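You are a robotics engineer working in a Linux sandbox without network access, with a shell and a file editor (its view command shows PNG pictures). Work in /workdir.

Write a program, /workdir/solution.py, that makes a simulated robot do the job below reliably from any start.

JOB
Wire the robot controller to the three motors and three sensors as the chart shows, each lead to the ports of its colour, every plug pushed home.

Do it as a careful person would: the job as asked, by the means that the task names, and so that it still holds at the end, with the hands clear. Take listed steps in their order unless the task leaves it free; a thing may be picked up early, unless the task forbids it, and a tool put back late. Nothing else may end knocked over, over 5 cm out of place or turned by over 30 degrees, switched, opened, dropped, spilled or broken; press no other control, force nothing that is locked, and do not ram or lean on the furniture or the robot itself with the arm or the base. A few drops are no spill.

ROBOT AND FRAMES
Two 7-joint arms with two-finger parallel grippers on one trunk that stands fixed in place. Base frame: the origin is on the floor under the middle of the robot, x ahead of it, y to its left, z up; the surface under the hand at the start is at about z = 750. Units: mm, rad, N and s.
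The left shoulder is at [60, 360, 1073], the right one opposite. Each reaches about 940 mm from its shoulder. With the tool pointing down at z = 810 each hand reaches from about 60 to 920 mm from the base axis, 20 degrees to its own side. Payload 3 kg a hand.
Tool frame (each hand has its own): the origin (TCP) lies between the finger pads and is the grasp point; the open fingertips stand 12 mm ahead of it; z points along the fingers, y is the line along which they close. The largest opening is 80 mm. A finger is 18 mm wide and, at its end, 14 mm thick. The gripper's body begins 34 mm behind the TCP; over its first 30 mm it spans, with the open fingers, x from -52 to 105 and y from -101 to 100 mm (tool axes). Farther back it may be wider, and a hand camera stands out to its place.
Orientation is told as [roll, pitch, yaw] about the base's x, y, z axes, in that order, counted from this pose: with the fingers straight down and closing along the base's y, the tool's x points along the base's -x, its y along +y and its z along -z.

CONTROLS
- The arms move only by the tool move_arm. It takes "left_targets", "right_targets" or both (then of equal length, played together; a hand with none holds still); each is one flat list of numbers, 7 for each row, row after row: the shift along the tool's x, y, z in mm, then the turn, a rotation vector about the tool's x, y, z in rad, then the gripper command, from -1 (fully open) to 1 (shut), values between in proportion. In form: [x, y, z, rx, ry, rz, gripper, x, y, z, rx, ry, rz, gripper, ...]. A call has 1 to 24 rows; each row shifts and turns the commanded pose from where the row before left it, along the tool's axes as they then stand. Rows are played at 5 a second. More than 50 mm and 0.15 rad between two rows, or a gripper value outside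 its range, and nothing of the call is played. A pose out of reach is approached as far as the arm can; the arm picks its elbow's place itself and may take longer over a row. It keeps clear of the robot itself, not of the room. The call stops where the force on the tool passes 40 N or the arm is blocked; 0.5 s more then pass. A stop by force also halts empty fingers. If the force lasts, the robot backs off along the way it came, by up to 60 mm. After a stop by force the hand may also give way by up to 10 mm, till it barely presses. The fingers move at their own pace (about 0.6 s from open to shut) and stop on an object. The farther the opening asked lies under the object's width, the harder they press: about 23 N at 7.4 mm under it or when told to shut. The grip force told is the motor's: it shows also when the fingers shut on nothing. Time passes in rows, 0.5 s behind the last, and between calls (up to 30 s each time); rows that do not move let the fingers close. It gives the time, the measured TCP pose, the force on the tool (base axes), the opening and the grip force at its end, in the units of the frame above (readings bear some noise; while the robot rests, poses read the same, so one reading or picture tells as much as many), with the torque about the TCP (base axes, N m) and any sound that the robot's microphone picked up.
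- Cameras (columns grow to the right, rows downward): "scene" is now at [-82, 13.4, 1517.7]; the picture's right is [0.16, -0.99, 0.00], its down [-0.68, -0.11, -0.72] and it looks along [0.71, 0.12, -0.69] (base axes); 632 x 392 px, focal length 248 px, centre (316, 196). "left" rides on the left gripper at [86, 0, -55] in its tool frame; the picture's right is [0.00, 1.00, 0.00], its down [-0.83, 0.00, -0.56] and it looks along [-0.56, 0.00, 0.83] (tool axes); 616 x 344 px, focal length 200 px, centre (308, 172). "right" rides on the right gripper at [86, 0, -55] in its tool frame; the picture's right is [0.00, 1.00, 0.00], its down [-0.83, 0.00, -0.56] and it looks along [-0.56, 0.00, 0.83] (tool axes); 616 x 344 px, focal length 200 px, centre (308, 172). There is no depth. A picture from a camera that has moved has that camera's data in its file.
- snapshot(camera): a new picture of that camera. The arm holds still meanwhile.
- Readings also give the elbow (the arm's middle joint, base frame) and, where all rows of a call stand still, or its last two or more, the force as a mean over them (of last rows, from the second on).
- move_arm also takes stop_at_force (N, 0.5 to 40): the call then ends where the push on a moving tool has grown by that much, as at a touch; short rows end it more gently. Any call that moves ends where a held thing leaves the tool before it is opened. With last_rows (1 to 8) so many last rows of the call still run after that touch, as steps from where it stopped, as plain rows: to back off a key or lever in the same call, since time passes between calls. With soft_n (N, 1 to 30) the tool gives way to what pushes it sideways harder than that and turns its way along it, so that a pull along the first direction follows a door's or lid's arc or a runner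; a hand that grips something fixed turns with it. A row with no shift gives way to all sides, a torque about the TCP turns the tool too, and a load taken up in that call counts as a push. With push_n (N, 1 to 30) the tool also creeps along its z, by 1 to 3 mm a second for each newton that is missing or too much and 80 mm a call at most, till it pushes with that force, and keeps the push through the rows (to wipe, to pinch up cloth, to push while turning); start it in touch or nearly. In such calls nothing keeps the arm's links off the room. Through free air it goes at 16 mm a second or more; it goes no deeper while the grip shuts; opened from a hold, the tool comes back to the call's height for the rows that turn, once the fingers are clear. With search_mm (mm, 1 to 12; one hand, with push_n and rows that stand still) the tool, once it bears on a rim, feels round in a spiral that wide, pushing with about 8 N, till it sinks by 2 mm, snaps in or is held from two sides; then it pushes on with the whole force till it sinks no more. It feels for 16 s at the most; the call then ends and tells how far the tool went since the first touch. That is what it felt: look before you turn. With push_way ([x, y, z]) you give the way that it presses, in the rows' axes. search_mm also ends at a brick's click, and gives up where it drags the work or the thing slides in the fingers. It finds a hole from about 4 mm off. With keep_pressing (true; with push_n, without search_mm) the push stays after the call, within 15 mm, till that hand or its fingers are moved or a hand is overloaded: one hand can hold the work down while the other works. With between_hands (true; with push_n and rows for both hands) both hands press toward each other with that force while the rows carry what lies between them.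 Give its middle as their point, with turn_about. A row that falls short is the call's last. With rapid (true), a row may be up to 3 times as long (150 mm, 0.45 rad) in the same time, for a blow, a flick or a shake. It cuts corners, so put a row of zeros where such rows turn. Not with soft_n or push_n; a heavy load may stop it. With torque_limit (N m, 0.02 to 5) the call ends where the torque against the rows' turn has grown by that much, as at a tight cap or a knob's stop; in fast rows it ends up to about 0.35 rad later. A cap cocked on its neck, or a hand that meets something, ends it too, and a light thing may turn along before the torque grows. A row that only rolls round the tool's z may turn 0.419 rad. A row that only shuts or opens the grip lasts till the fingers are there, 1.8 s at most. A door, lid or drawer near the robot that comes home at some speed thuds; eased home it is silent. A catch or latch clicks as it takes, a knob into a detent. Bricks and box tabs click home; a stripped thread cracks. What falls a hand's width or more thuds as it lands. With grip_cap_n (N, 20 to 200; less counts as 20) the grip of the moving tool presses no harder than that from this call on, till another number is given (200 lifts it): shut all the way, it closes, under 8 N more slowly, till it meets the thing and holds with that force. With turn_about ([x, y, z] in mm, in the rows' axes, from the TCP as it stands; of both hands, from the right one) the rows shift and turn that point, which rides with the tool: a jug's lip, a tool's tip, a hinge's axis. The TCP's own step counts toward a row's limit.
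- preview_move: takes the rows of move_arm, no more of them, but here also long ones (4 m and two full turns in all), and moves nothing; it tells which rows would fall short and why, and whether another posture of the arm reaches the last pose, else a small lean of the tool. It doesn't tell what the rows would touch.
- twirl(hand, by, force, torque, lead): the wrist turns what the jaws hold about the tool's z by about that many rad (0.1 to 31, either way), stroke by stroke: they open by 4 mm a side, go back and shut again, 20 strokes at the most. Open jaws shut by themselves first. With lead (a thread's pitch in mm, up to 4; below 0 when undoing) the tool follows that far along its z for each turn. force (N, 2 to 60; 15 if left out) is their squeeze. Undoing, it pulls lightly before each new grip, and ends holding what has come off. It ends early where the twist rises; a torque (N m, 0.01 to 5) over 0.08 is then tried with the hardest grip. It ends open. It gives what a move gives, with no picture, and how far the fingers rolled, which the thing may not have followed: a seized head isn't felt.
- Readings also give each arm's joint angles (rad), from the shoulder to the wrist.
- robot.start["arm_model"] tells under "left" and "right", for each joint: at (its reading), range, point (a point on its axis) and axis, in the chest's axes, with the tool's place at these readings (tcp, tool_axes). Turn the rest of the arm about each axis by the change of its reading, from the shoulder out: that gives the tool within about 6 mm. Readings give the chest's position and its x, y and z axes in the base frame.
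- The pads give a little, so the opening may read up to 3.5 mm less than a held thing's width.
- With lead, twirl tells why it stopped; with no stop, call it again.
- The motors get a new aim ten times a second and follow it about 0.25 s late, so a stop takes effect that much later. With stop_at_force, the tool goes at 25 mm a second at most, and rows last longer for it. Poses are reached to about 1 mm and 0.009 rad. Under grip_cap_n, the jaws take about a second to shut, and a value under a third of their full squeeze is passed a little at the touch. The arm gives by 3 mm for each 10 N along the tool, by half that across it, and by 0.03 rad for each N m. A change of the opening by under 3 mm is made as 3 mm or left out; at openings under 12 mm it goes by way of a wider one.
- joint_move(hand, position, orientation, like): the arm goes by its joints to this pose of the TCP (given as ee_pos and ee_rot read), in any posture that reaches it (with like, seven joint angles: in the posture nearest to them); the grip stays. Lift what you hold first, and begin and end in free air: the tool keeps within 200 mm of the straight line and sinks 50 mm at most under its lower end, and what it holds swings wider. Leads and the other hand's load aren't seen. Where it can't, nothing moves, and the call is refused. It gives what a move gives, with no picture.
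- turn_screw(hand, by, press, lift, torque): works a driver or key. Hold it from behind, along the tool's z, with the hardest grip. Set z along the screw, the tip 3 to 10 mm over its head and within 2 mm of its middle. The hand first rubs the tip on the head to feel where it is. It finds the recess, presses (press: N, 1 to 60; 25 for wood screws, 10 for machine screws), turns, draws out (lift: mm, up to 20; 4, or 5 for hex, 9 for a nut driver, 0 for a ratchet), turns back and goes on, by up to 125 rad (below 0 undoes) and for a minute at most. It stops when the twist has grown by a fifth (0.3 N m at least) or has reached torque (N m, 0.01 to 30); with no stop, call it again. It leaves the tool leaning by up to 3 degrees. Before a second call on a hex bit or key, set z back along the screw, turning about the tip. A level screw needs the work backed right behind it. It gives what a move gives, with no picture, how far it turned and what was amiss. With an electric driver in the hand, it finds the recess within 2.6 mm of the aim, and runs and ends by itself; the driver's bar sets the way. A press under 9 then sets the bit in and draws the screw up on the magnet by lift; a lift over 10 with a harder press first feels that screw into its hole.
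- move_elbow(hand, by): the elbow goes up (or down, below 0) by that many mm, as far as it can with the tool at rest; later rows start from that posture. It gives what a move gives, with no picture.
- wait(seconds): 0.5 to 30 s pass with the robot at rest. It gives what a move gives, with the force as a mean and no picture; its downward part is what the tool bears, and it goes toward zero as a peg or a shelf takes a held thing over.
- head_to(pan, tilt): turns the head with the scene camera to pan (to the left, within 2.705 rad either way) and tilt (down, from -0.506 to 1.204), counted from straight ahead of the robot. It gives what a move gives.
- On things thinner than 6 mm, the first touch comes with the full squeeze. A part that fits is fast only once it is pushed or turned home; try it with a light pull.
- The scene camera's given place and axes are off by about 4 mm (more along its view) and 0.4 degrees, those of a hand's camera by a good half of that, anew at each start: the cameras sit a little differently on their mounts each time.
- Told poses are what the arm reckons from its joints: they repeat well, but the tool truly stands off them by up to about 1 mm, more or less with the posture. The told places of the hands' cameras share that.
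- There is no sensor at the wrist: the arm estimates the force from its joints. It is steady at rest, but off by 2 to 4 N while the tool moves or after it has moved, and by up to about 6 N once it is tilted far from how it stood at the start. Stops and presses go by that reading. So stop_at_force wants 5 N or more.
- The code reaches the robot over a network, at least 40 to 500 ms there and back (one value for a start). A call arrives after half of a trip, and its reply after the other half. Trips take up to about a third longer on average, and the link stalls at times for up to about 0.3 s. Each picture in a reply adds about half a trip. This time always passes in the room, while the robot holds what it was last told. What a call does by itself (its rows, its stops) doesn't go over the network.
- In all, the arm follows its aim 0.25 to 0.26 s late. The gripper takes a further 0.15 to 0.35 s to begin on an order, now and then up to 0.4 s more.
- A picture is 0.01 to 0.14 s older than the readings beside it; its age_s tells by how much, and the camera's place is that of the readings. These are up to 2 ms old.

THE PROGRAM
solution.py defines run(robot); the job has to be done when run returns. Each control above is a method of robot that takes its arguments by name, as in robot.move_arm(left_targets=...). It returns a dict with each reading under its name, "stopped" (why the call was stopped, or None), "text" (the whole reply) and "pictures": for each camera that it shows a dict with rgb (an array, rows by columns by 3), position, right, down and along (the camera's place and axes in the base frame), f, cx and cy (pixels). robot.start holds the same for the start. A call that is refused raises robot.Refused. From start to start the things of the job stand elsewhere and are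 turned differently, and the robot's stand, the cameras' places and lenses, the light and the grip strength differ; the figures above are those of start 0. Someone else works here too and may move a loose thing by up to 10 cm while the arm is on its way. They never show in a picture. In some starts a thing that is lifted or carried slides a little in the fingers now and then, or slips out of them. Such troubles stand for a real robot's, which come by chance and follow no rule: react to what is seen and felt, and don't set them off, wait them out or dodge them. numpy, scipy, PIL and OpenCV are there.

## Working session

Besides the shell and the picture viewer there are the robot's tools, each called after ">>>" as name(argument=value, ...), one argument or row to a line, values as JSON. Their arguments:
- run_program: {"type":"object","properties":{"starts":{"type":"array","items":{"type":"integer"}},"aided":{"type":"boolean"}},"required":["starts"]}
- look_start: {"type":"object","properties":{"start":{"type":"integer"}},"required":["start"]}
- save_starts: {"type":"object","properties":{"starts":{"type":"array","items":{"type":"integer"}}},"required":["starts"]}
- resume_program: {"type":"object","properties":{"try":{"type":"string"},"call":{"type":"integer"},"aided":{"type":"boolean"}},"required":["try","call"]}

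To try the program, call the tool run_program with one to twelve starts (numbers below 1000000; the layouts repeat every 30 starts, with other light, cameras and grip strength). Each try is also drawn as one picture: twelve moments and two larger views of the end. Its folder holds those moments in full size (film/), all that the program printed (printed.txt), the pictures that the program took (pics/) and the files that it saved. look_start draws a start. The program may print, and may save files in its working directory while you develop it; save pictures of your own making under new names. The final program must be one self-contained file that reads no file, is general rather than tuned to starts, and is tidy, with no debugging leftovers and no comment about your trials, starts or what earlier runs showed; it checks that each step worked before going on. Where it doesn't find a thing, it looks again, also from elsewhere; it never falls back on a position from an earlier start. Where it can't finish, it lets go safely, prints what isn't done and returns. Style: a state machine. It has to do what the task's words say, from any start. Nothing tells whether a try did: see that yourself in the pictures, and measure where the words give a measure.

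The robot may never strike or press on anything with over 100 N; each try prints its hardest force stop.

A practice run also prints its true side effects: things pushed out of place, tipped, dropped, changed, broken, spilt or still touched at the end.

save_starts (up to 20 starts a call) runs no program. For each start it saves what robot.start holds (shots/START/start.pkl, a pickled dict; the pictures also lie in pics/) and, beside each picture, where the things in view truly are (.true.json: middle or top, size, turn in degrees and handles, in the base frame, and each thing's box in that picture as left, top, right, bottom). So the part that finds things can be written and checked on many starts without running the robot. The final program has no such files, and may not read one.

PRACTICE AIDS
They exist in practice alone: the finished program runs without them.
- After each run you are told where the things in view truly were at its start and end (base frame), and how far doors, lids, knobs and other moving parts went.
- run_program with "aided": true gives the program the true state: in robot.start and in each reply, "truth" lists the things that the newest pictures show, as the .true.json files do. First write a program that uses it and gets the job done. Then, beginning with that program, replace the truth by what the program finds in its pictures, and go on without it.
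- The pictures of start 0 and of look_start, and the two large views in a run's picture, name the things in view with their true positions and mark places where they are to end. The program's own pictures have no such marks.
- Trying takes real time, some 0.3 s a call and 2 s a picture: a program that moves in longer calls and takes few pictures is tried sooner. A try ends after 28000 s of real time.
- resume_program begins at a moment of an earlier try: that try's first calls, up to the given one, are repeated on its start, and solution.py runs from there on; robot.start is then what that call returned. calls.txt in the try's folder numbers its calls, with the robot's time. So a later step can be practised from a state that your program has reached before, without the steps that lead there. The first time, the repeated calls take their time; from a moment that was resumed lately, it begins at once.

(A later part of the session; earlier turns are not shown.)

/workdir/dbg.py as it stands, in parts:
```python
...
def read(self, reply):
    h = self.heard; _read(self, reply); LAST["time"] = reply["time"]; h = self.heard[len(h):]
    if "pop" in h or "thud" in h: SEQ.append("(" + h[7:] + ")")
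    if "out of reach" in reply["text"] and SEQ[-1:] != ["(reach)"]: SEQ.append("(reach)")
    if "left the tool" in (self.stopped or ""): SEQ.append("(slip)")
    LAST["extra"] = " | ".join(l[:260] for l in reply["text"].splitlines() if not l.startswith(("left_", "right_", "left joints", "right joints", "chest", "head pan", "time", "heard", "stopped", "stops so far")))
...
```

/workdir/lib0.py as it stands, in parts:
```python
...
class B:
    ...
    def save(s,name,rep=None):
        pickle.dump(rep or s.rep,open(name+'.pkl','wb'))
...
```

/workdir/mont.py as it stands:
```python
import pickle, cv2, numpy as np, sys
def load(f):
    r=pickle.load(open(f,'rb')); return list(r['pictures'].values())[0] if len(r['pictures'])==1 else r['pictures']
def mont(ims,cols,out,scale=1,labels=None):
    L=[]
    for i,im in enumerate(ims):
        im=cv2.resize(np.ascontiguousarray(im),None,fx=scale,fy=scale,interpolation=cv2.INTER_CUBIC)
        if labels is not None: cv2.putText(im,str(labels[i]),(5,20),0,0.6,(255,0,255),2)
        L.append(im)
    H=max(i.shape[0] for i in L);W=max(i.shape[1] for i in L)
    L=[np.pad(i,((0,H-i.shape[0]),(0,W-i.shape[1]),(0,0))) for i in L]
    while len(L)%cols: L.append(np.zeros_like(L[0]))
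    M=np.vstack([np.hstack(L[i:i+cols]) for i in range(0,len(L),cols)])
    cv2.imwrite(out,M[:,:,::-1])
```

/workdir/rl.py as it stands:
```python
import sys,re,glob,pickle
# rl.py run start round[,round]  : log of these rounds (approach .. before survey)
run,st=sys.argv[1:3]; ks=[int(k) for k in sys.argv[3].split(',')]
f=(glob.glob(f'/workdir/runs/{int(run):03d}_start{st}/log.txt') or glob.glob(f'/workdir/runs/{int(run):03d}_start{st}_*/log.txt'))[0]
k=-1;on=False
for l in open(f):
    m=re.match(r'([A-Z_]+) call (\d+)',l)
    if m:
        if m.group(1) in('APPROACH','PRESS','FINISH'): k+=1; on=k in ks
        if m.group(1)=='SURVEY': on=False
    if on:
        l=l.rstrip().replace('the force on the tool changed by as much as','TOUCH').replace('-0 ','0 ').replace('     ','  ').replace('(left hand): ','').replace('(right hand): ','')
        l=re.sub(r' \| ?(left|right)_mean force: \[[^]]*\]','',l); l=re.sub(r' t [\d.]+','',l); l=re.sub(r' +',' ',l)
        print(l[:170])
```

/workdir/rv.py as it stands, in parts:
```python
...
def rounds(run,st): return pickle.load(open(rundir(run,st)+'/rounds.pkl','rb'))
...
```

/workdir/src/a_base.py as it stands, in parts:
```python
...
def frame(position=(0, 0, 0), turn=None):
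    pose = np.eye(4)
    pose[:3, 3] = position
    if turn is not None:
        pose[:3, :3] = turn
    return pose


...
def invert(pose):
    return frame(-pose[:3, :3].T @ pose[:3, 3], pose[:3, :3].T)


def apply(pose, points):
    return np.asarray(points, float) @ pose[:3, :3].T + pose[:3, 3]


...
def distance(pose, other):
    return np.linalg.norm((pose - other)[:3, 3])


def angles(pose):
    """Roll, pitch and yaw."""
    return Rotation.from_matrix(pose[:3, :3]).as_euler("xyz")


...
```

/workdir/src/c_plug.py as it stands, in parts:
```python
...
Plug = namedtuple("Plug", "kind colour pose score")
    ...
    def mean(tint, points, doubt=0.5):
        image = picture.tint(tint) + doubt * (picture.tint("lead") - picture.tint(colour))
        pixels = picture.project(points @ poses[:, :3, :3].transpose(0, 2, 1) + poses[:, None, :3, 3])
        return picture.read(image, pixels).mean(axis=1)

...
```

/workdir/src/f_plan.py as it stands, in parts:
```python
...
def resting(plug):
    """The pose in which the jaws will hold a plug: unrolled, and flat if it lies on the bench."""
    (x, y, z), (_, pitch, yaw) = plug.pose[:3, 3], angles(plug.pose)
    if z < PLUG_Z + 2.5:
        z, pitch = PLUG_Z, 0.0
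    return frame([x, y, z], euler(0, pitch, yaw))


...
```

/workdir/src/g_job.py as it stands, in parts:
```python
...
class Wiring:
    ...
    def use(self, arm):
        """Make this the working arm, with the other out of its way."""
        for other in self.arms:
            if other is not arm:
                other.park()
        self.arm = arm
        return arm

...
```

View /workdir/v/a.png

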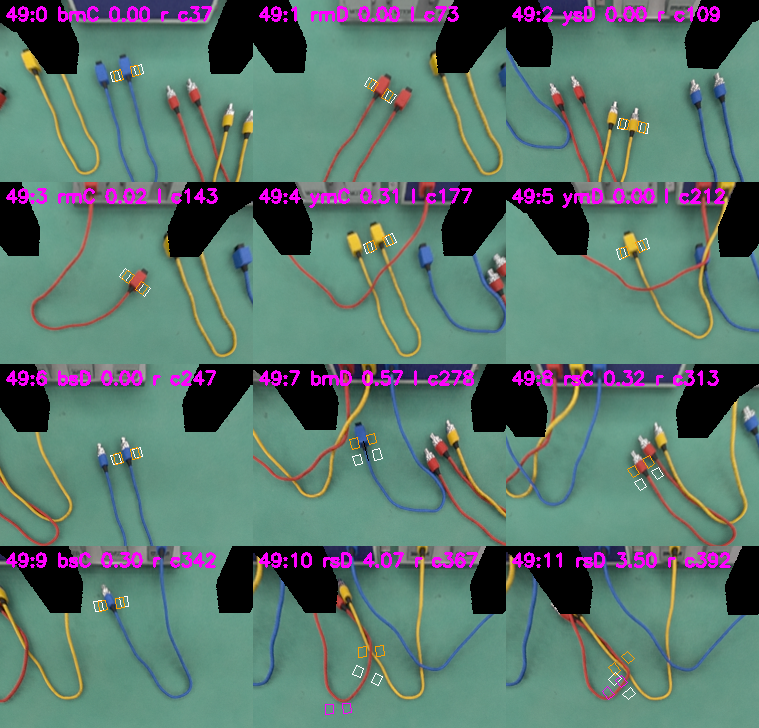

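```bash
cd /workdir; python rv.py 25:49:8-16,19 -c 4 -z 0.9 -h 200 -d 300; python rl.py 25 49 10,11 | cut -c1-200
```

```text
APPROACH call 367 rsD 4.07 r (641.8,-197.7,762.8|r0 p-3 y3) open 23.0 back 103 land 130 side 54 skew -41 ret 0 goal (537.9,-137.7,762.8|r0 p-3 y3)
 r 8r -> (642.7,-197.4,816.8|r0 p-3 y3) F [-0.3 0.9 -0.4] w 37.2 q [ 0.4 0.5 -0.1 0.1 0.2]
GRASP call 368
 r 4r -> (597.3,-191.1,813.9|r0 p-3 y-23) F [ 0.7 0.7 -0.9] w 23.3 q [ 0.5 0.5 -0.2 0.1 0.6]
 r 6r 8 -> (598.5,-190.7,785.9|r0 p-3 y-23) F [-0.6 -0.1 0. ] w 23.3 q [ 0.5 0.5 -0.2 0.1 0.6]
 r 12r 8 -> (596.5,-189.9,763.2|r0 p-3 y-23) F [-0.5 0.8 -0.7] w 23.3 q [ 0.5 0.6 -0.2 0.2 0.6]
 r 2r -> (596.6,-189.9,763.5|r0 p-3 y-23) F [-0.7 0.9 -0.4] w 23.3 q [ 0.5 0.6 -0.2 0.2 0.6]
 r 18r 10 -> (642.1,-197.8,763.2|r0 p-3 y3) F [-0.7 -0.1 -0.1] w 23.3 q [ 0.3 0.7 -0.1 0. 0.2]
 r 2r -> (642.2,-198.2,763.1|r0 p-3 y3) F [-0.6 -0.1 -0.4] w 3.6 q [ 0.3 0.7 -0.1 0. 0.2]
MOVE_ASIDE call 374
 r 34r 7 -> (539.3,-138.9,773.6|r0 p-3 y3) F [-0.2 -0.6 -0.8] w 3.6 q [ 0.5 0.5 -0.1 0. 0.4]
 r 4r 8 -> (539.8,-138.7,764.4|r0 p-3 y3) F [-0.4 0.1 0.3] w 3.6 q [ 0.5 0.5 -0.1 0. 0.4]
LET_GO call 377
 r 2r -> (539.8,-138.7,764.4|r0 p-3 y3) F [-0.4 0.1 0.1] w 22.6 q [ 0.5 0.5 -0.1 0. 0.4]
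 r 29r 6 -> (569.4,-138.1,880.4|r0 p-3 y3) F [ 1.2 -1. -1. ] w 22.6 q [ 0.5 0.3 -0.1 0. 0.4]
APPROACH call 392 rsD 3.50 r (620.9,-194.2,762.8|r0 p-3 y41) open 23.0 back 129 land 150 side 58 skew -17 ret 0 goal (577.4,-182.6,762.8|r0 p-3 y41)
 r 10r -> (621.8,-193.6,817.1|r0 p-3 y41) F [-0.9 1.1 -0.5] w 36.7 q [ 0.3 0.5 0. 0. -0.5]
GRASP call 393
 r 13r -> (579.0,-194.5,813.7|r0 p-3 y-46) F [ 0.1 -0.6 -0.7] w 22.8 q [ 0.7 0.5 -0.3 0.2 1. ]
 r 6r 8 -> (578.6,-194.9,784.7|r0 p-3 y-46) F [-1. -0.2 -0.1] w 22.8 q [ 0.7 0.5 -0.3 0.3 1. ]
 r 11r 8 -> (579.3,-193.6,764.6|r0 p-3 y-46) F [ 0.6 -0.7 -0.5] w 22.8 q [ 0.6 0.6 -0.3 0.3 0.9]
 r 2r -> (579.3,-193.7,764.7|r0 p-3 y-46) F [ 0.6 -0.6 -0.5] w 22.8 q [ 0.6 0.6 -0.3 0.3 0.9]
 r 21r 10 -> (620.6,-194.8,762.7|r0 p-2 y41) F [-2.6 -1.7 1.1] w 22.8 q [ 0.2 0.6 0.1 -0.1 -0.4]
 r 2r -> (620.6,-194.1,762.8|r0 p-3 y42) F [-0.5 0.6 -1.4] w 3.4 q [ 0.2 0.6 0.1 -0.1 -0.4]
MOVE_ASIDE call 399
 r 15r 7 -> (577.5,-183.2,772.8|r0 p-3 y42) F [ 1.4 0.8 -0.1] w 3.4 q [ 0.2 0.5 0.1 -0.1 -0.4]
 r 3r 8 -> (577.7,-183.4,767.0|r0 p-3 y42) F [-0.9 1. 0.3] w 3.4 q [ 0.2 0.6 0.1 -0.1 -0.4] stopped in row 3 TOUCH
LET_GO call 401
 r 2r -> (577.0,-183.3,767.4|r0 p-3 y42) F [-0.6 1.2 -1. ] w 23.3 q [ 0.2 0.6 0.1 -0.1 -0.4]
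 r 28r 6 -> (606.0,-183.4,880.1|r0 p-3 y42) F [ 0.3 -0.7 -2.7] w 23.5 q [ 0.2 0.3 0.1 -0. -0.4]
```

View /workdir/v/a.png

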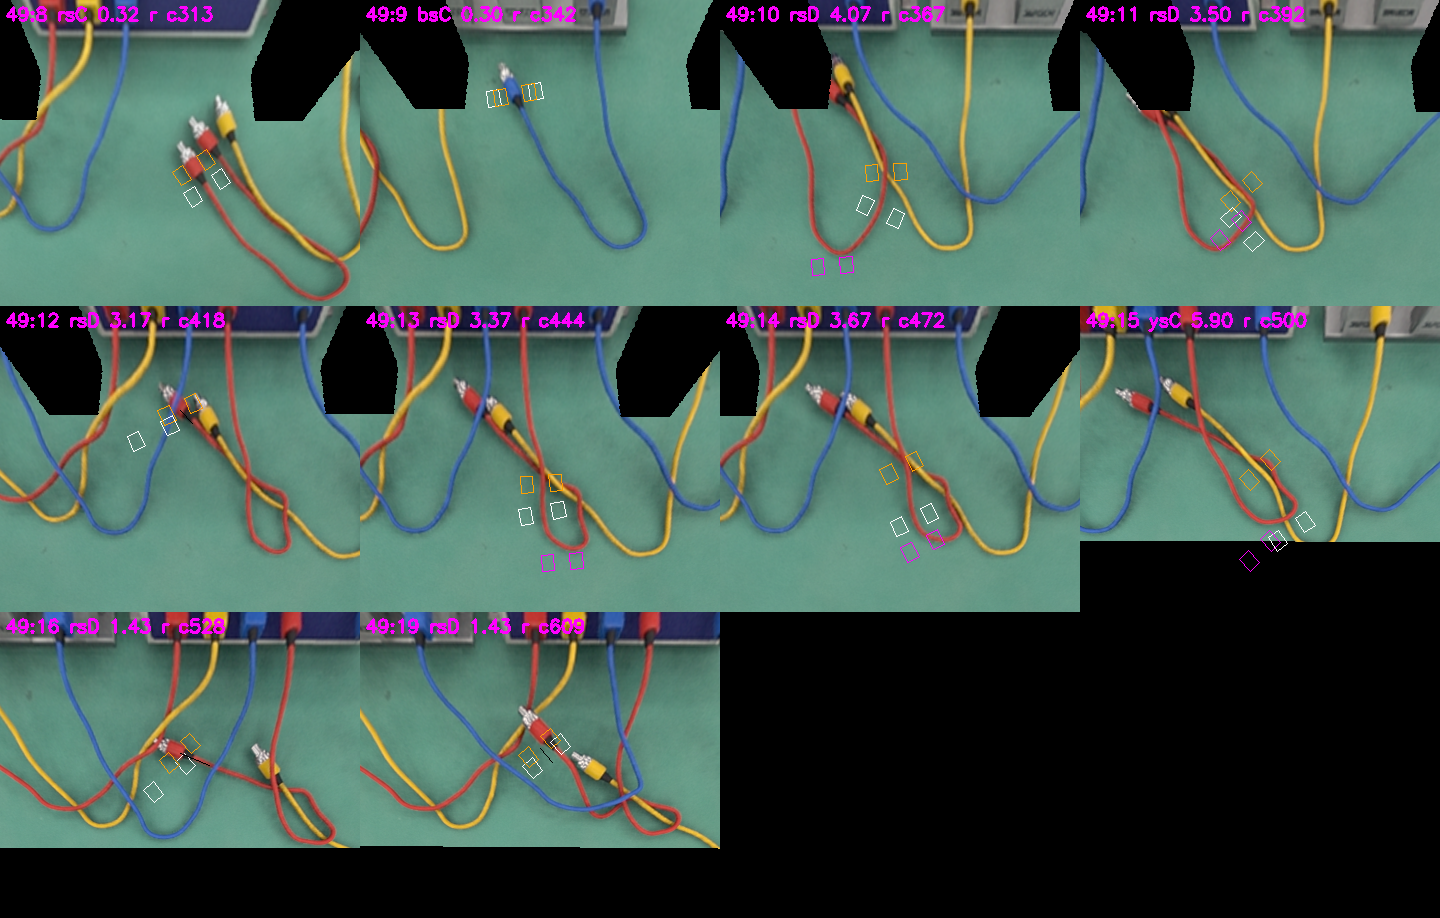

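```bash
cd /workdir; cat > st4.py <<'EOF'
import sys
from dev import *
rows=[]
for run in sys.argv[1:]:
  for d in sorted(glob.glob(f'runs/{int(run):03d}_start*')):
    try: R=pickle.load(open(d+'/rounds.pkl','rb'))
    except: continue
    for k,(r,n) in enumerate(zip(R,R[1:])):
        if r['goal'] is None: continue
        kind,col,pp,onc=r['ports'][r['port']]
        mate=[i for i,q in enumerate(r['ports']) if q[:2]==(kind,col) and i!=r['port']][0]
        c=[p for p in r['plugs'] if p[:2]==(kind,col)]; c2=[p for p in n['plugs'] if p[:2]==(kind,col)]
        if not c or not c2: continue
        back=int(r['text'].split('back ')[1].split()[0]); side=int(r['text'].split('side ')[1].split()[0])
        g=r['way'][-1]
        p=min(c,key=lambda p:abs(-apply(invert(resting(Plug(*p))),g[:3,3])[0]-back))
        P=resting(Plug(*p)); plan=(r['goal']-g)[:3,3]
        q=min(c2,key=lambda q:np.linalg.norm(q[2][:3,3]-P[:3,3]-plan/2))
        got=(q[2]-P)[:3,3]
        nxt=[x['text'].split()[:2]+[x['goal'] is not None] for x in R[k+1:] if x['port']==r['port'] and x['name']=='approach'][:1]
        rows.append((r['filled'][mate],back,f"{d[5:8]}:{d[14:]}:{k} {r['text'].split()[0]} out {pp[0,3]-P[0,3]:.0f}->{pp[0,3]-q[2][0,3]:.0f} yaw {np.degrees(angles(P)[2]):.0f}->{np.degrees(angles(q[2])[2]):.0f} plan {(plan@P[:3,:3])[:2].round().astype(int)} got {(got@P[:3,:3])[:2].round().astype(int)} next {nxt[0][1:] if nxt else ''}"))
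for r in sorted(rows): print(int(r[0]),r[1],r[2])
EOF
python st4.py 19 25
```

```text
0 131 025:44:11 rsD out 87->203 yaw -30->-28 plan [-135    0] got [-137    6] next 
1 6 019:2:6 ymC out 120->168 yaw -41->-71 plan [-20 -57] got [-11 -61] next ['0.05', False]
1 24 019:13:1 ysC out 39->123 yaw 8->44 plan [-89  13] got [-78  44] next ['0.43', False]
1 24 019:13:15 ymC out 44->45 yaw -31->-31 plan [-86 -25] got [0 0] next ['3.43', True]
1 24 019:17:7 ymC out 23->82 yaw -8->-41 plan [-83  64] got [-63  32] next ['1.23', False]
1 24 025:33:9 bsD out 58->131 yaw -49->-60 plan [-62 -42] got [-65 -40] next ['0.05', False]
1 24 025:38:10 bmD out 41->125 yaw 10->52 plan [-70  98] got [-66 119] next ['0.17', False]
1 24 025:44:4 ysC out 32->68 yaw -0->32 plan [-60   0] got [-36  38] next ['2.87', True]
1 27 025:49:22 bmD out 41->136 yaw 39->65 plan [-49  73] got [-52  81] next ['0.22', False]
1 35 019:13:16 ymC out 45->102 yaw -31->-49 plan [-87 -25] got [-46 -36] next ['1.10', False]
1 36 019:25:4 rsD out 32->131 yaw -12->-51 plan [-103  -23] got [-89 -59] next ['0.12', False]
1 36 019:2:10 bmC out 32->122 yaw -5->-23 plan [-109   51] got [-92  20] next 
1 36 025:31:8 rsC out 74->130 yaw 54->58 plan [-46  38] got [-45  37] next ['0.05', False]
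1 36 025:38:5 bsC out 82->133 yaw 35->69 plan [-74 -13] got [-49  19] next ['0.05', False]
1 36 025:40:16 ysC out 62->102 yaw 61->74 plan [ 1 75] got [ 7 50] next ['0.56', False]
1 36 025:40:3 ysC out 27->90 yaw 12->44 plan [-90  -5] got [-57  39] next ['5.24', True]
1 36 025:45:9 rsC out 56->130 yaw 44->61 plan [-54  52] got [-53  52] next ['0.00', False]
1 43 019:13:13 rmC out 25->85 yaw 84->37 plan [-53  73] got [-100   49] next ['0.10', False]
1 48 019:24:10 ymD out 26->58 yaw 23->50 plan [-89  12] got [-7 66] next ['1.32', False]
1 48 025:36:8 bsC out 71->141 yaw 29->61 plan [-75  -2] got [-62  33] next ['0.05', False]
1 48 025:37:3 ysC out 29->91 yaw -18->-82 plan [-117   25] got [-52 -40] next ['0.61', False]
1 48 025:40:13 ysC out 89->105 yaw 43->45 plan [-3 90] got [ 0 23] next ['4.60', True]
1 48 025:40:14 bsC out 26->116 yaw 16->12 plan [-102  -26] got [-100  -26] next ['0.10', False]
1 48 025:49:23 ysC out 99->191 yaw 32->69 plan [-64  40] got [-59  80] next ['0.20', False]
1 60 019:13:14 bmD out 46->136 yaw 15->67 plan [-90   0] got [-77  62] next ['0.50', False]
1 60 019:24:3 ysC out 56->127 yaw 20->56 plan [-89 -15] got [-68  20] next ['1.28', False]
1 60 019:2:13 ysD out 94->130 yaw -45->-59 plan [-11 -44] got [-21 -29] next ['0.38', False]
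1 60 025:38:2 rsD out 67->141 yaw -25->-61 plan [-75   7] got [-67 -33] next ['0.05', False]
1 60 025:39:8 rmC out 38->160 yaw -10->-58 plan [-135   11] got [-117  -40] next ['0.06', False]
1 60 025:41:14 bsC out 73->148 yaw 30->61 plan [-75   0] got [-66  36] next ['0.10', False]
1 60 025:41:8 bmD out 103->181 yaw 49->47 plan [-85  29] got [-78  36] next ['0.15', False]
1 60 025:45:12 ysD out 65->133 yaw -26->-49 plan [-85  29] got [-77   3] next ['0.13', False]
1 71 019:22:14 ysC out 39->35 yaw -40->-40 plan [ -47 -126] got [2 3] next ['6.80', True]
1 71 019:22:19 ysC out 26->143 yaw -28->-70 plan [ -71 -115] got [ -36 -180] next ['0.21', False]
1 72 019:12:11 ymC out 27->113 yaw -19->-65 plan [-75  -5] got [-73 -51] next ['1.02', False]
1 72 019:22:3 bsC out 72->119 yaw 40->57 plan [-89  16] got [-48  15] next ['0.30', False]
1 72 019:25:10 bsD out 64->128 yaw -50->-58 plan [-70 -26] got [-70 -26] next ['0.05', False]
1 72 025:40:9 rsC out 79->129 yaw 57->59 plan [-73  16] got [-74  13] next ['0.02', False]
1 72 025:41:9 ysC out 35->93 yaw 19->42 plan [-120    9] got [-52  28] next ['0.23', False]
1 72 025:44:8 ysC out 67->179 yaw 30->69 plan [-63  64] got [-66 110] next ['0.00', False]
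1 84 019:22:13 ysC out 57->39 yaw -58->-40 plan [  -5 -120] got [-8 26] next ['5.34', True]
1 84 019:28:13 bsC out 26->148 yaw -3->48 plan [-120   -6] got [-125   62] next ['0.23', False]
1 84 025:39:6 rsC out 80->140 yaw 53->63 plan [-47  37] got [-51  37] next ['0.05', False]
1 84 025:49:21 ysC out 93->101 yaw 24->33 plan [-104   16] got [-10  -2] next ['2.42', True]
1 95 025:49:20 ysC out 38->93 yaw 39->24 plan [-110   49] got [-66   6] next ['2.22', True]
1 96 019:22:12 ysC out 89->57 yaw -65->-58 plan [ 51 -74] got [ 1 34] next ['4.23', True]
1 96 025:31:4 bsD out 50->144 yaw -36->-46 plan [-104  -12] got [-103  -19] next ['0.05', False]
1 96 025:37:10 rsD out 61->220 yaw -23->-67 plan [-134   16] got [-152  -47] next ['0.05', False]
1 103 025:49:10 rsD out 64->87 yaw 44->59 plan [-33 115] got [14 47] next ['3.50', True]
1 106 025:49:14 rsD out 71->70 yaw 56->64 plan [-68  59] got [6 3] next ['1.43', False]
1 108 019:22:16 ysC out 36->42 yaw -43->-60 plan [  -5 -135] got [ 18 -29] next ['8.32', True]
1 117 025:49:13 rsD out 69->71 yaw 44->56 plan [-79  43] got [1 5] next ['3.67', True]
1 118 019:2:12 rsD out 105->97 yaw -39->-35 plan [-35 -48] got [ 29 -23] next ['1.18', False]
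1 120 025:49:15 ysC out 61->132 yaw 51->36 plan [-57  70] got [-58  44] next ['2.91', True]
1 129 025:49:11 rsD out 87->73 yaw 59->42 plan [-13  43] got [38  6] next ['3.17', False]
1 141 019:22:15 ysC out 35->36 yaw -40->-43 plan [-81 -38] got [ 8 -9] next ['7.05', True]
1 142 019:22:17 ysC out 42->61 yaw -60->-62 plan [ -8 -29] got [ -3 -19] next ['7.00', True]
1 154 019:12:6 ymC out 79->54 yaw -67->-45 plan [-56 -23] got [-24  37] next ['3.99', True]
1 155 019:22:18 ysC out 61->26 yaw -62->-28 plan [-14 -27] got [-26  54] next ['7.36', True]
```

```bash
cd /workdir; cat > st5.py <<'EOF'
import sys
from dev import *
import matplotlib; matplotlib.use('Agg')
import matplotlib.pyplot as plt
rows=[];seen=set()
for run in (19,25):
  for d in sorted(glob.glob(f'runs/{int(run):03d}_start*')):
    try: R=pickle.load(open(d+'/rounds.pkl','rb'))
    except: continue
    for k,r in enumerate(R):
        for p in r['plugs']:
            ps=[(i,q) for i,q in enumerate(r['ports']) if q[:2]==p[:2] and r['filled'][i]]
            if len(ps)!=1 or p[3]<0.35: continue
            i,q=ps[0]; rel=invert(q[2]@frame([-16,0,0]))@p[2]
            key=(d,i,round(rel[0,3]/12),round(rel[1,3]/12))
            if key in seen: continue
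            seen.add(key)
            mv=k>0 and R[k-1]['goal'] is not None and R[k-1]['ports'][R[k-1]['port']][:2]==p[:2]
            rows.append((rel[0,3],rel[1,3],angles(rel)[2],mv))
A=np.array(rows); np.save('v/stable.npy',A); print(len(A))
s=np.sign(A[:,1]); X,Y,T=A[:,0],A[:,1]*s,A[:,2]*s
fig,ax=plt.subplots(1,1,figsize=(11,9))
for x,y,t,m in zip(X,Y,T,A[:,3]):
    ax.plot([y,y-25*np.sin(t)],[x,x-25*np.cos(t)],'r' if m else 'b',lw=0.7); ax.plot(y,x,'r.' if m else 'b.')
ax.set_aspect('equal'); ax.grid(); fig.savefig('v/a.png',dpi=90,bbox_inches='tight')
EOF
python st5.py
```

```text
Traceback (most recent call last):
  File "/workdir/st5.py", line 3, in <module>
    import matplotlib; matplotlib.use('Agg')
    ^^^^^^^^^^^^^^^^^
ModuleNotFoundError: No module named 'matplotlib'
```

View /workdir/v/a.png

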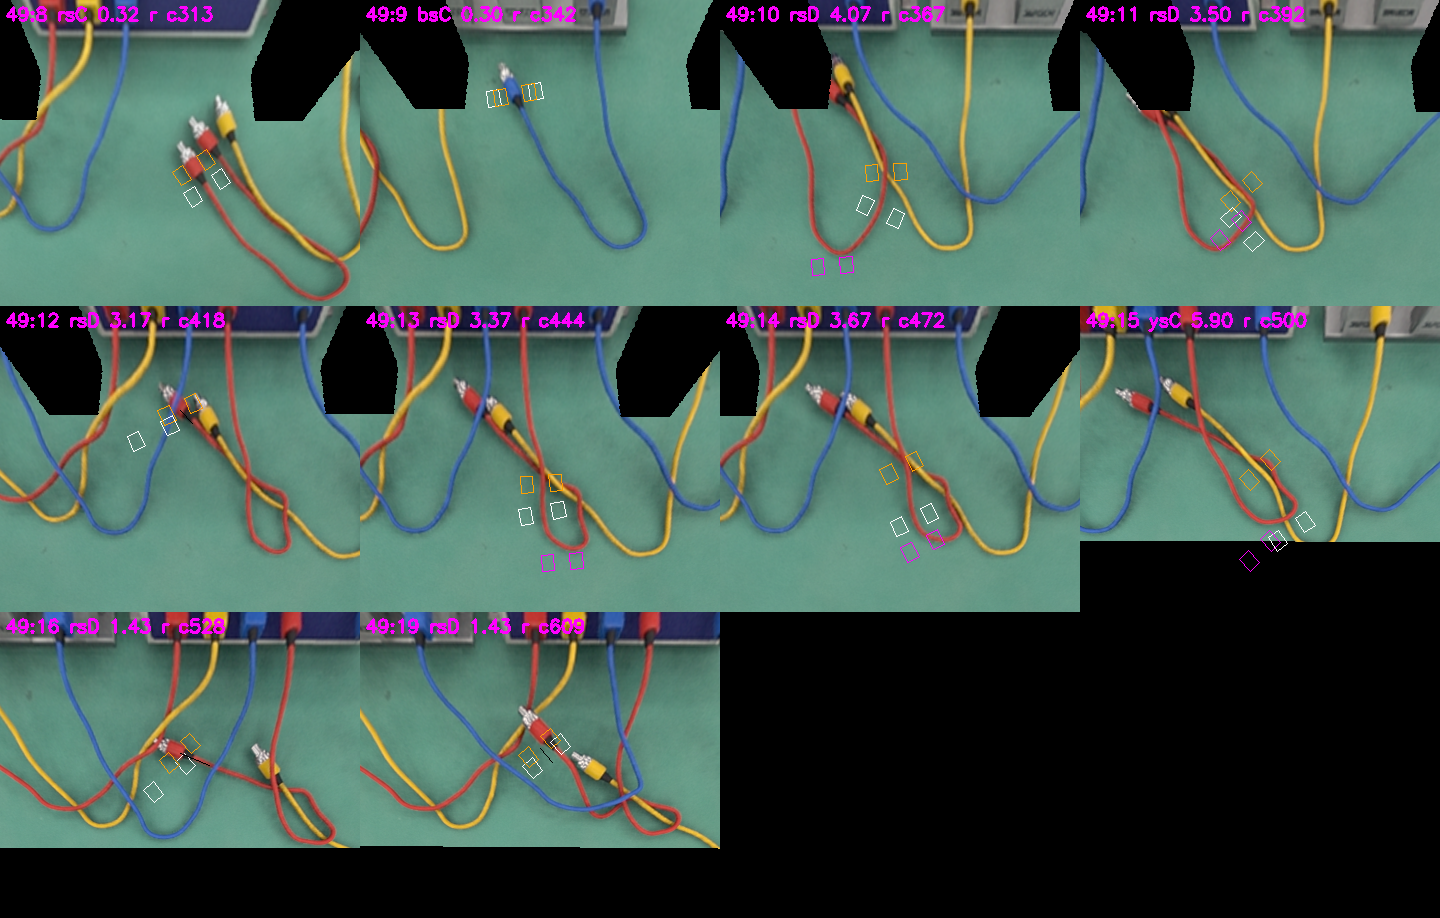

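```bash
cd /workdir; sed -i '/matplotlib/d; /^s=np.sign/,$d' st5.py; cat >> st5.py <<'EOF'
s=np.sign(A[:,2]); X,Y,T=A[:,0],A[:,1]*s,A[:,2]*s
Z=2.0; im=np.full((int(330*Z),int(520*Z),3),255,np.uint8)
px=lambda x,y:(int((y+180)*Z),int((20-x)*Z))
for g in range(-300,350,50):
    cv2.line(im,px(20,g),px(-330,g),(220,220,220)); cv2.line(im,px(g,-200),px(g,350),(220,220,220)); cv2.putText(im,str(g),px(12,g),0,0.45,(0,0,0)); cv2.putText(im,str(g),px(g,-178),0,0.45,(0,0,0))
for x,y,t,m in zip(X,Y,T,A[:,3]):
    c=(0,0,255) if m else (255,0,0)
    cv2.line(im,px(x,y),px(x-25*np.cos(t),y-25*np.sin(t)),c); cv2.circle(im,px(x,y),3,c,-1); cv2.circle(im,px(x-215*np.cos(t),y-215*np.sin(t)),2,(0,160,0),-1)
cv2.imwrite('v/a.png',im)
EOF
python st5.py
```

```text
260
```

View /workdir/v/a.png

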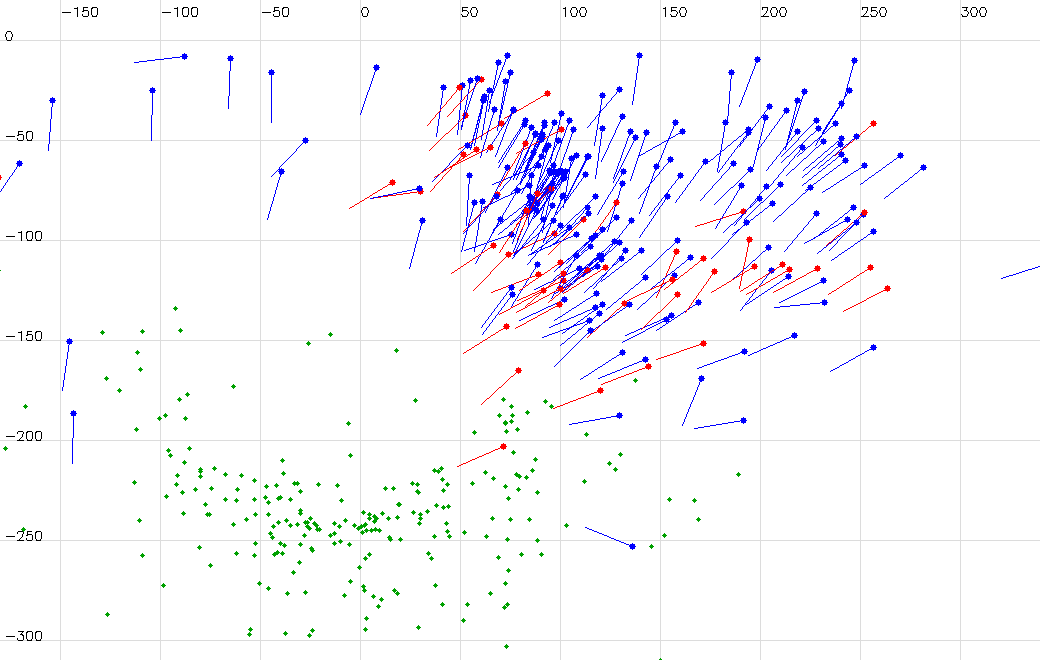

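```bash
cd /workdir; cat > st6.py <<'EOF'
import sys
from dev import *
from scipy.optimize import minimize
def data(runs):
  rows=[]
  for run in runs:
    for d in sorted(glob.glob(f'runs/{int(run):03d}_start*')):
      try: R=pickle.load(open(d+'/rounds.pkl','rb'))
      except: continue
      for k,(r,n) in enumerate(zip(R,R[1:])):
        if r['name']!='approach' or r['goal'] is not None or not n['filled'][r['port']]: continue
        kind,col,pp,onc=r['ports'][r['port']]
        mate=[i for i,q in enumerate(r['ports']) if q[:2]==(kind,col) and i!=r['port']][0]
        c=[p for p in r['plugs'] if p[:2]==(kind,col) and p[3]>0.3]; c2=[p for p in n['plugs'] if p[:2]==(kind,col) and p[3]>0.3]
        if r['filled'][mate] or len(c)!=2 or len(c2)!=1: continue
        c.sort(key=lambda p:distance(p[2],r['way'][-1]))
        S=invert(pp@frame([-16,0,0])); f=lambda p:np.r_[(S@p[2])[:2,3],angles(S@p[2])[2]]
        side=np.sign(r['ports'][mate][2][1,3]-pp[1,3])
        rows.append((np.array([f(c[0]),f(c[1]),f(c2[0])])*[1,side,side],f"{d[5:8]}:{d[14:]}:{k}"))
  return rows
D=data((19,25)); A=np.array([r[0] for r in D]); print(len(A))
F,S,N=A[:,0],A[:,1],A[:,2]
u=lambda t:np.c_[np.cos(t),np.sin(t)]
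def old(p=None):
    ahead=-np.sum(F[:,:2]*u(F[:,2]),1); aside=-np.sum(F[:,:2]*u(F[:,2]+np.pi/2),1)
    return S[:,:2]+0.7*np.maximum(ahead-abs(aside),0)[:,None]*u(S[:,2])
def tract(p):
    L,L1,g,o,sp,drift=p
    B0=S[:,:2]-L*u(S[:,2]); P=S[:,:2].copy()
    y=np.clip(g*B0[:,1]+o,-150,150); B1=np.c_[-np.sqrt(L1**2-y**2),y]
    for t in np.linspace(0,1,12)[1:]:
        B=B0+(B1-B0)*t; P=P+drift*(B1-B0)/11; d=P-B; P=B+L*d/np.linalg.norm(d,axis=1)[:,None]
    th=np.arctan2(*(P-B).T[::-1]); th=th+sp*np.maximum(0.4-(th-np.arctan2(-B[:,1],-B[:,0])),0)
    return B+L*u(th)
def rep(n,E): e=np.linalg.norm(E,axis=1); print(n,'med',np.median(e).round(),'90%',np.percentile(e,90).round(),'x sd',E[:,0].std().round(),'y sd',E[:,1].std().round())
rep('none',S[:,:2]-N[:,:2]); rep('old',old()-N[:,:2])
r=minimize(lambda p:np.mean(np.linalg.norm(tract(p)-N[:,:2],axis=1)),[215,240,0.3,0,0.3,0.1],method='Powell'); print(r.x); rep('tract',tract(r.x)-N[:,:2])
for n,Pd in (('old',old()),('tract',tract(r.x))):
    bad=N[:,0]>-55; print(n,'foot',bad.sum(),[(t,int((bad&(Pd[:,0]>t)).sum()),int((~bad&(Pd[:,0]>t)).sum())) for t in (-30,-45,-60,-75)])
Z=1.3; im=np.full((int(330*Z),int(800*Z),3),255,np.uint8)
px=lambda q:(int((q[1]+300)*Z),int((20-q[0])*Z))
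for s,n,t in zip(S,N,tract(r.x)): cv2.line(im,px(s),px(n),(255,0,0)); cv2.circle(im,px(n),3,(255,0,0),-1); cv2.line(im,px(n),px(t),(0,0,255))
cv2.circle(im,px([0,0]),6,(0,0,0),-1); cv2.imwrite('v/a.png',im)
EOF
python st6.py
```

```text
144
none med 17.0 90% 73.0 x sd 29.0 y sd 23.0
old med 18.0 90% 63.0 x sd 26.0 y sd 25.0
[nan nan nan nan nan nan]
tract med nan 90% nan x sd nan y sd nan
old foot 52 [(-30, 6, 0), (-45, 21, 5), (-60, 45, 20), (-75, 52, 36)]
tract foot 52 [(-30, 0, 0), (-45, 0, 0), (-60, 0, 0), (-75, 0, 0)]/workdir/st6.py:30: RuntimeWarning: invalid value encountered in sqrt
  y=np.clip(g*B0[:,1]+o,-150,150); B1=np.c_[-np.sqrt(L1**2-y**2),y]
Traceback (most recent call last):
  File "/workdir/st6.py", line 42, in <module>
    for s,n,t in zip(S,N,tract(r.x)): cv2.line(im,px(s),px(n),(255,0,0)); cv2.circle(im,px(n),3,(255,0,0),-1); cv2.line(im,px(n),px(t),(0,0,255))
                                                                                                                                 ~~^^^
  File "/workdir/st6.py", line 41, in <lambda>
    px=lambda q:(int((q[1]+300)*Z),int((20-q[0])*Z))
                 ~~~^^^^^^^^^^^^^^
ValueError: cannot convert float NaN to integer
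```

View /workdir/v/a.png

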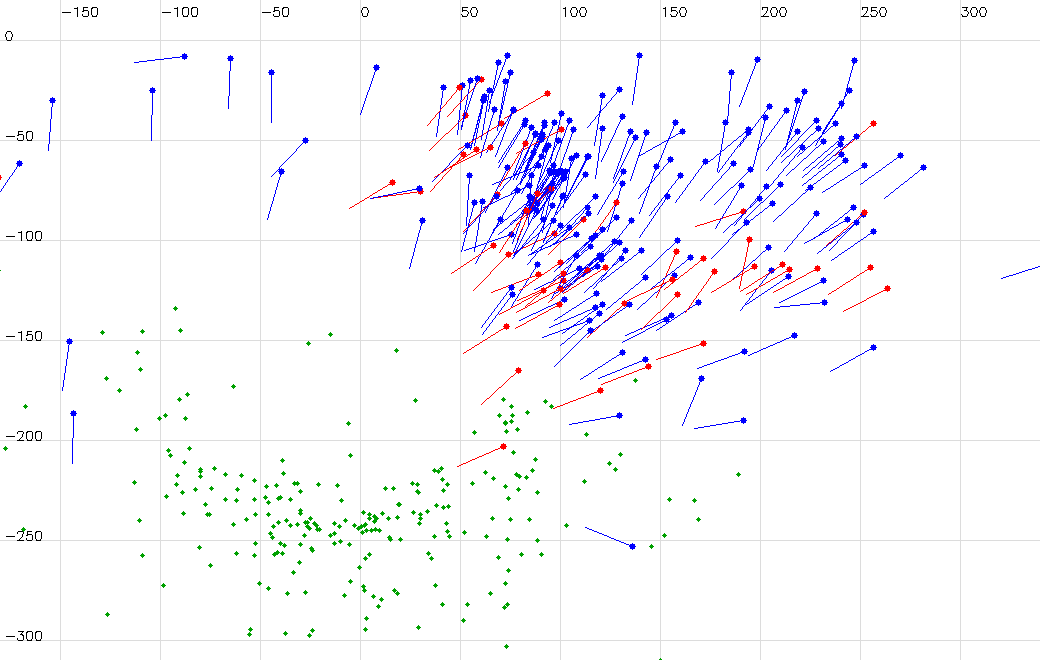

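```bash
cd /workdir; sed -i "s/method='Powell')/method='Nelder-Mead',bounds=[(150,280),(200,300),(0,1),(-50,50),(0,1),(0,1)])/" st6.py; python st6.py
```

```text
144
none med 17.0 90% 73.0 x sd 29.0 y sd 23.0
old med 18.0 90% 63.0 x sd 26.0 y sd 25.0
[150.21 200.02   0.56 -12.99   0.1    0.  ]
tract med 25.0 90% 54.0 x sd 29.0 y sd 20.0
old foot 52 [(-30, 6, 0), (-45, 21, 5), (-60, 45, 20), (-75, 52, 36)]
tract foot 52 [(-30, 3, 2), (-45, 12, 11), (-60, 28, 22), (-75, 50, 44)]
```

View /workdir/v/a.png

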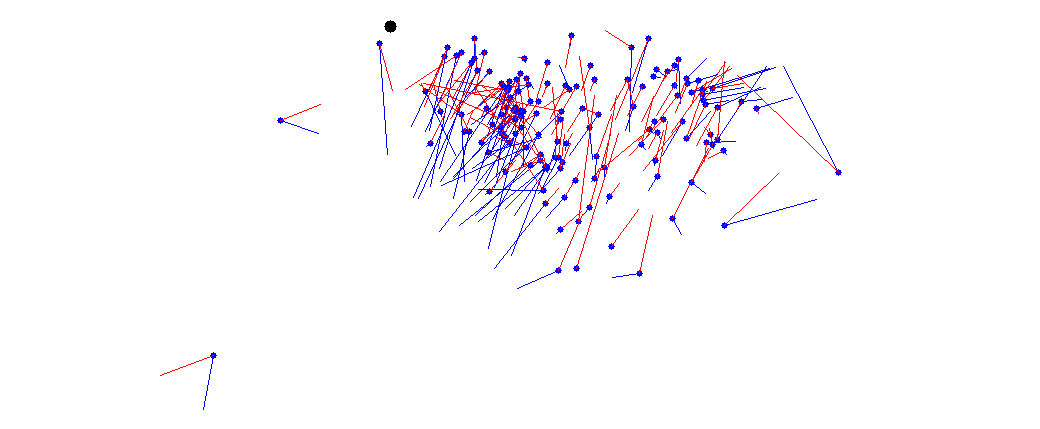

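```bash
cd /workdir; python - <<'EOF'
s=open('st6.py').read()
s=s[:s.index('r=minimize')]
s+='''
def strip(p):
    a,b,foot,c,far=p
    out=[]
    for s in S:
        line=s[:2]+np.outer(np.arange(0,200,2.0),[np.cos(s[2]+c),np.sin(s[2]+c)])
        q=line[np.argmax((abs(line[:,1])>a-b*line[:,0])|(line[:,0]>foot))]
        out.append(q*min(1,far/np.linalg.norm(q)))
    return np.array(out)
best=min(((np.mean(np.linalg.norm(strip(p)-N[:,:2],axis=1)),p) for p in product((30,45,60,75,90),(0.2,0.35,0.5,0.65),(-10,-20,-30),(0,0.1,0.2),(250,260))),key=lambda r:r[0]); print(best)
rep('strip',strip(best[1])-N[:,:2])
for n,Pd in (('old',old()),('strip',strip(best[1]))):
    bad=N[:,0]>-40; print(n,'foot',bad.sum(),[(t,int((bad&(Pd[:,0]>t)).sum()),int((~bad&(Pd[:,0]>t)).sum())) for t in (-30,-40,-50,-60)])
Z=1.6; im=np.full((int(300*Z),int(600*Z),3),255,np.uint8)
px=lambda q:(int((q[1]+200)*Z),int((20-q[0])*Z))
for s,n,t in zip(S,N,strip(best[1])): cv2.line(im,px(s),px(n),(255,200,200)); cv2.circle(im,px(n),3,(255,0,0),-1); cv2.line(im,px(n),px(t),(0,0,255))
cv2.circle(im,px([0,0]),6,(0,0,0),-1); cv2.imwrite('v/a.png',im)
'''
open('st7.py','w').write(s)
EOF
python st7.py
```

```text
144
none med 17.0 90% 73.0 x sd 29.0 y sd 23.0
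old med 18.0 90% 63.0 x sd 26.0 y sd 25.0
(np.float64(19.40470316761146), (45, 0.65, -30, 0.2, 260))
strip med 12.0 90% 46.0 x sd 21.0 y sd 19.0
old foot 23 [(-30, 5, 1), (-40, 11, 9), (-50, 14, 26), (-60, 19, 46)]
strip foot 23 [(-30, 12, 12), (-40, 18, 17), (-50, 19, 36), (-60, 22, 47)]
```

View /workdir/v/a.png

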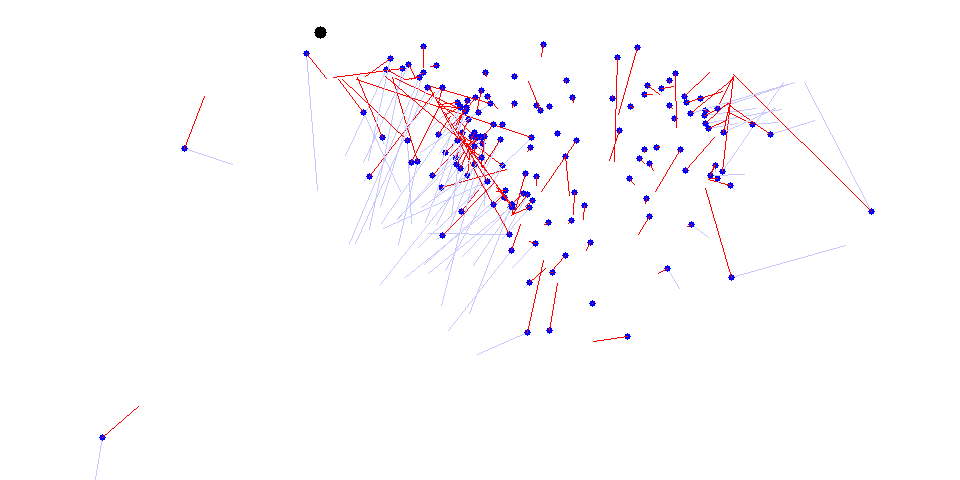

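```bash
cd /workdir; cat > t21.py <<'EOF'
import numpy as np
A=np.load('v/stable.npy'); A=A[np.abs(A[:,1])>45]
for L in (190,215,235,255):
    half=-A[:,:2]/2; out=np.c_[-abs(half[:,1]),half[:,0]*np.sign(half[:,1])]
    b=half+out*np.sqrt(np.maximum(L**2/(np.sum(half**2,1)+1)-1,0))[:,None]
    e=np.degrees(np.arctan2(-b[:,1],-b[:,0])-A[:,2])*np.sign(A[:,1]); m=A[:,3]>0
    print(L,np.percentile(e,[10,50,90]).round(),np.percentile(e[m],[10,50,90]).round())
for x0,y0 in ((-240,0),(-240,30),(-220,0)):
    e=np.degrees(np.arctan2(A[:,1]-y0*np.sign(A[:,1]),A[:,0]-x0)-A[:,2])*np.sign(A[:,1]);print(x0,y0,np.percentile(e,[10,50,90]).round(),np.percentile(e[m],[10,50,90]).round())
EOF
python t21.py; grep -h "filled" runs/025_*/log.txt | python -c "
import sys,re,numpy as np
B=np.array([-0.35,0.2,-0.1,-1.15,-0.6,-0.9,-1.7,-1.15,-1.45,-0.35,-0.9,-0.65]); V=[[] for _ in B]
for l in sys.stdin:
    f=l.split()[1]; s=eval(re.search(r'short (\[.*?\])',l).group(1)); idx=[i for i,c in enumerate(f) if c=='1']
    if len(idx)==len(s):
        for i,v in zip(idx,s): V[i].append(v-B[i])
for v in V: print(np.percentile(v,[5,50,95,100]).round(1),len(v))
"; cat t16.py
```

```text
190 [ 3. 16. 36.] [-11.  14.  35.]
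215 [-3. 14. 34.] [-13.  10.  32.]
235 [-6. 12. 32.] [-14.   8.  30.]
255 [-8. 10. 30.] [-15.   7.  28.]
-240 0 [-21.   1.  19.] [-33.  -9.   8.]
-240 30 [-30.  -6.  13.] [-42. -18.   3.]
-220 0 [-16.   4.  22.] [-29.  -5.  12.]
[-0.8  0.2  1.1  1.5] 95
[-1.2 -0.2  0.7  1.4] 132
[-1.  -0.1  1.3  2.9] 104
[0.1 0.5 2.  3. ] 85
[-0.5  0.5  1.5  1.8] 105
[0.3 0.9 2.1 5. ] 120
[-0.2  0.7  1.6  3.2] 101
[-4.6  0.3  1.   1.3] 63
[0.1 0.4 1.3 2.4] 95
[-2.2 -0.1  1.   2. ] 148
[-0.2  0.5  1.1  2.3] 87
[-0.6 -0.1  0.6  5. ] 124
# offline planner on recorded rounds: RUN:START:k,k ... [-c -z -h -d]
import sys,time
from dev import *
from t14 import draw, arms
from rv import a,O,rounds
ims=[];lab=[]
for spec in a:
    run,st,ks=spec.split(':'); R=rounds(run,st)
    for k in map(int,ks.split(',')):
        r=R[k]; W=Wiring.__new__(Wiring); W.arms=arms; W.arm=arms[0]; W.earlier=[]; W.searches=0
        W.ports=[Port(*p,filled=f,home=f) for p,f in zip(r['ports'],r['filled'])]
        P=[pic(run,st,n) for n in r['pics']]; W.scene=Scene(P,W.ports); t=time.time()
        pl=W.planners(); T=troubles_ahead(pl); B=[p.best() for p in pl]; t=time.time()-t
        W.choose(); b=W.plan
        nm=lambda p:f"{p.colour[0]}{p.kind[0]}{'DC'[p.on_controller]}"
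        print(st,k,f'{t:.1f}s',nm(b.port),'|',' '.join(f"{nm(p.port)}:{tr:.1f}/"+(f"{b.cost:.1f}{'~'*(len(b.way)>1)}{'M'*(b.goal is not None)}" if b else '-') for p,tr,b in zip(pl,T,B)))
        face=W.ports[0].pose[0,3]; y=r['way'][-1][1,3] if r['way'] else b.way[-1][1,3]
        Q=[min(P,key=lambda p:abs(p.place[1]-y)+0.8*(p.place[0]-face))] if O['-h']<=400 else P
        im,px=mosaic(Q,face,y,O['-z'],half=O['-h'],depth=O['-d'])
        for b in B:
            if b and b.cost>0.15: draw(im,px,b.way,b.opening,b.goal,b.retreat)
        ims.append(im); lab.append(f"{st}:{k} {nm(W.plan.port)} {W.plan.cost:.1f}")
mont(ims,int(O['-c']),'v/a.png',1,lab)
```

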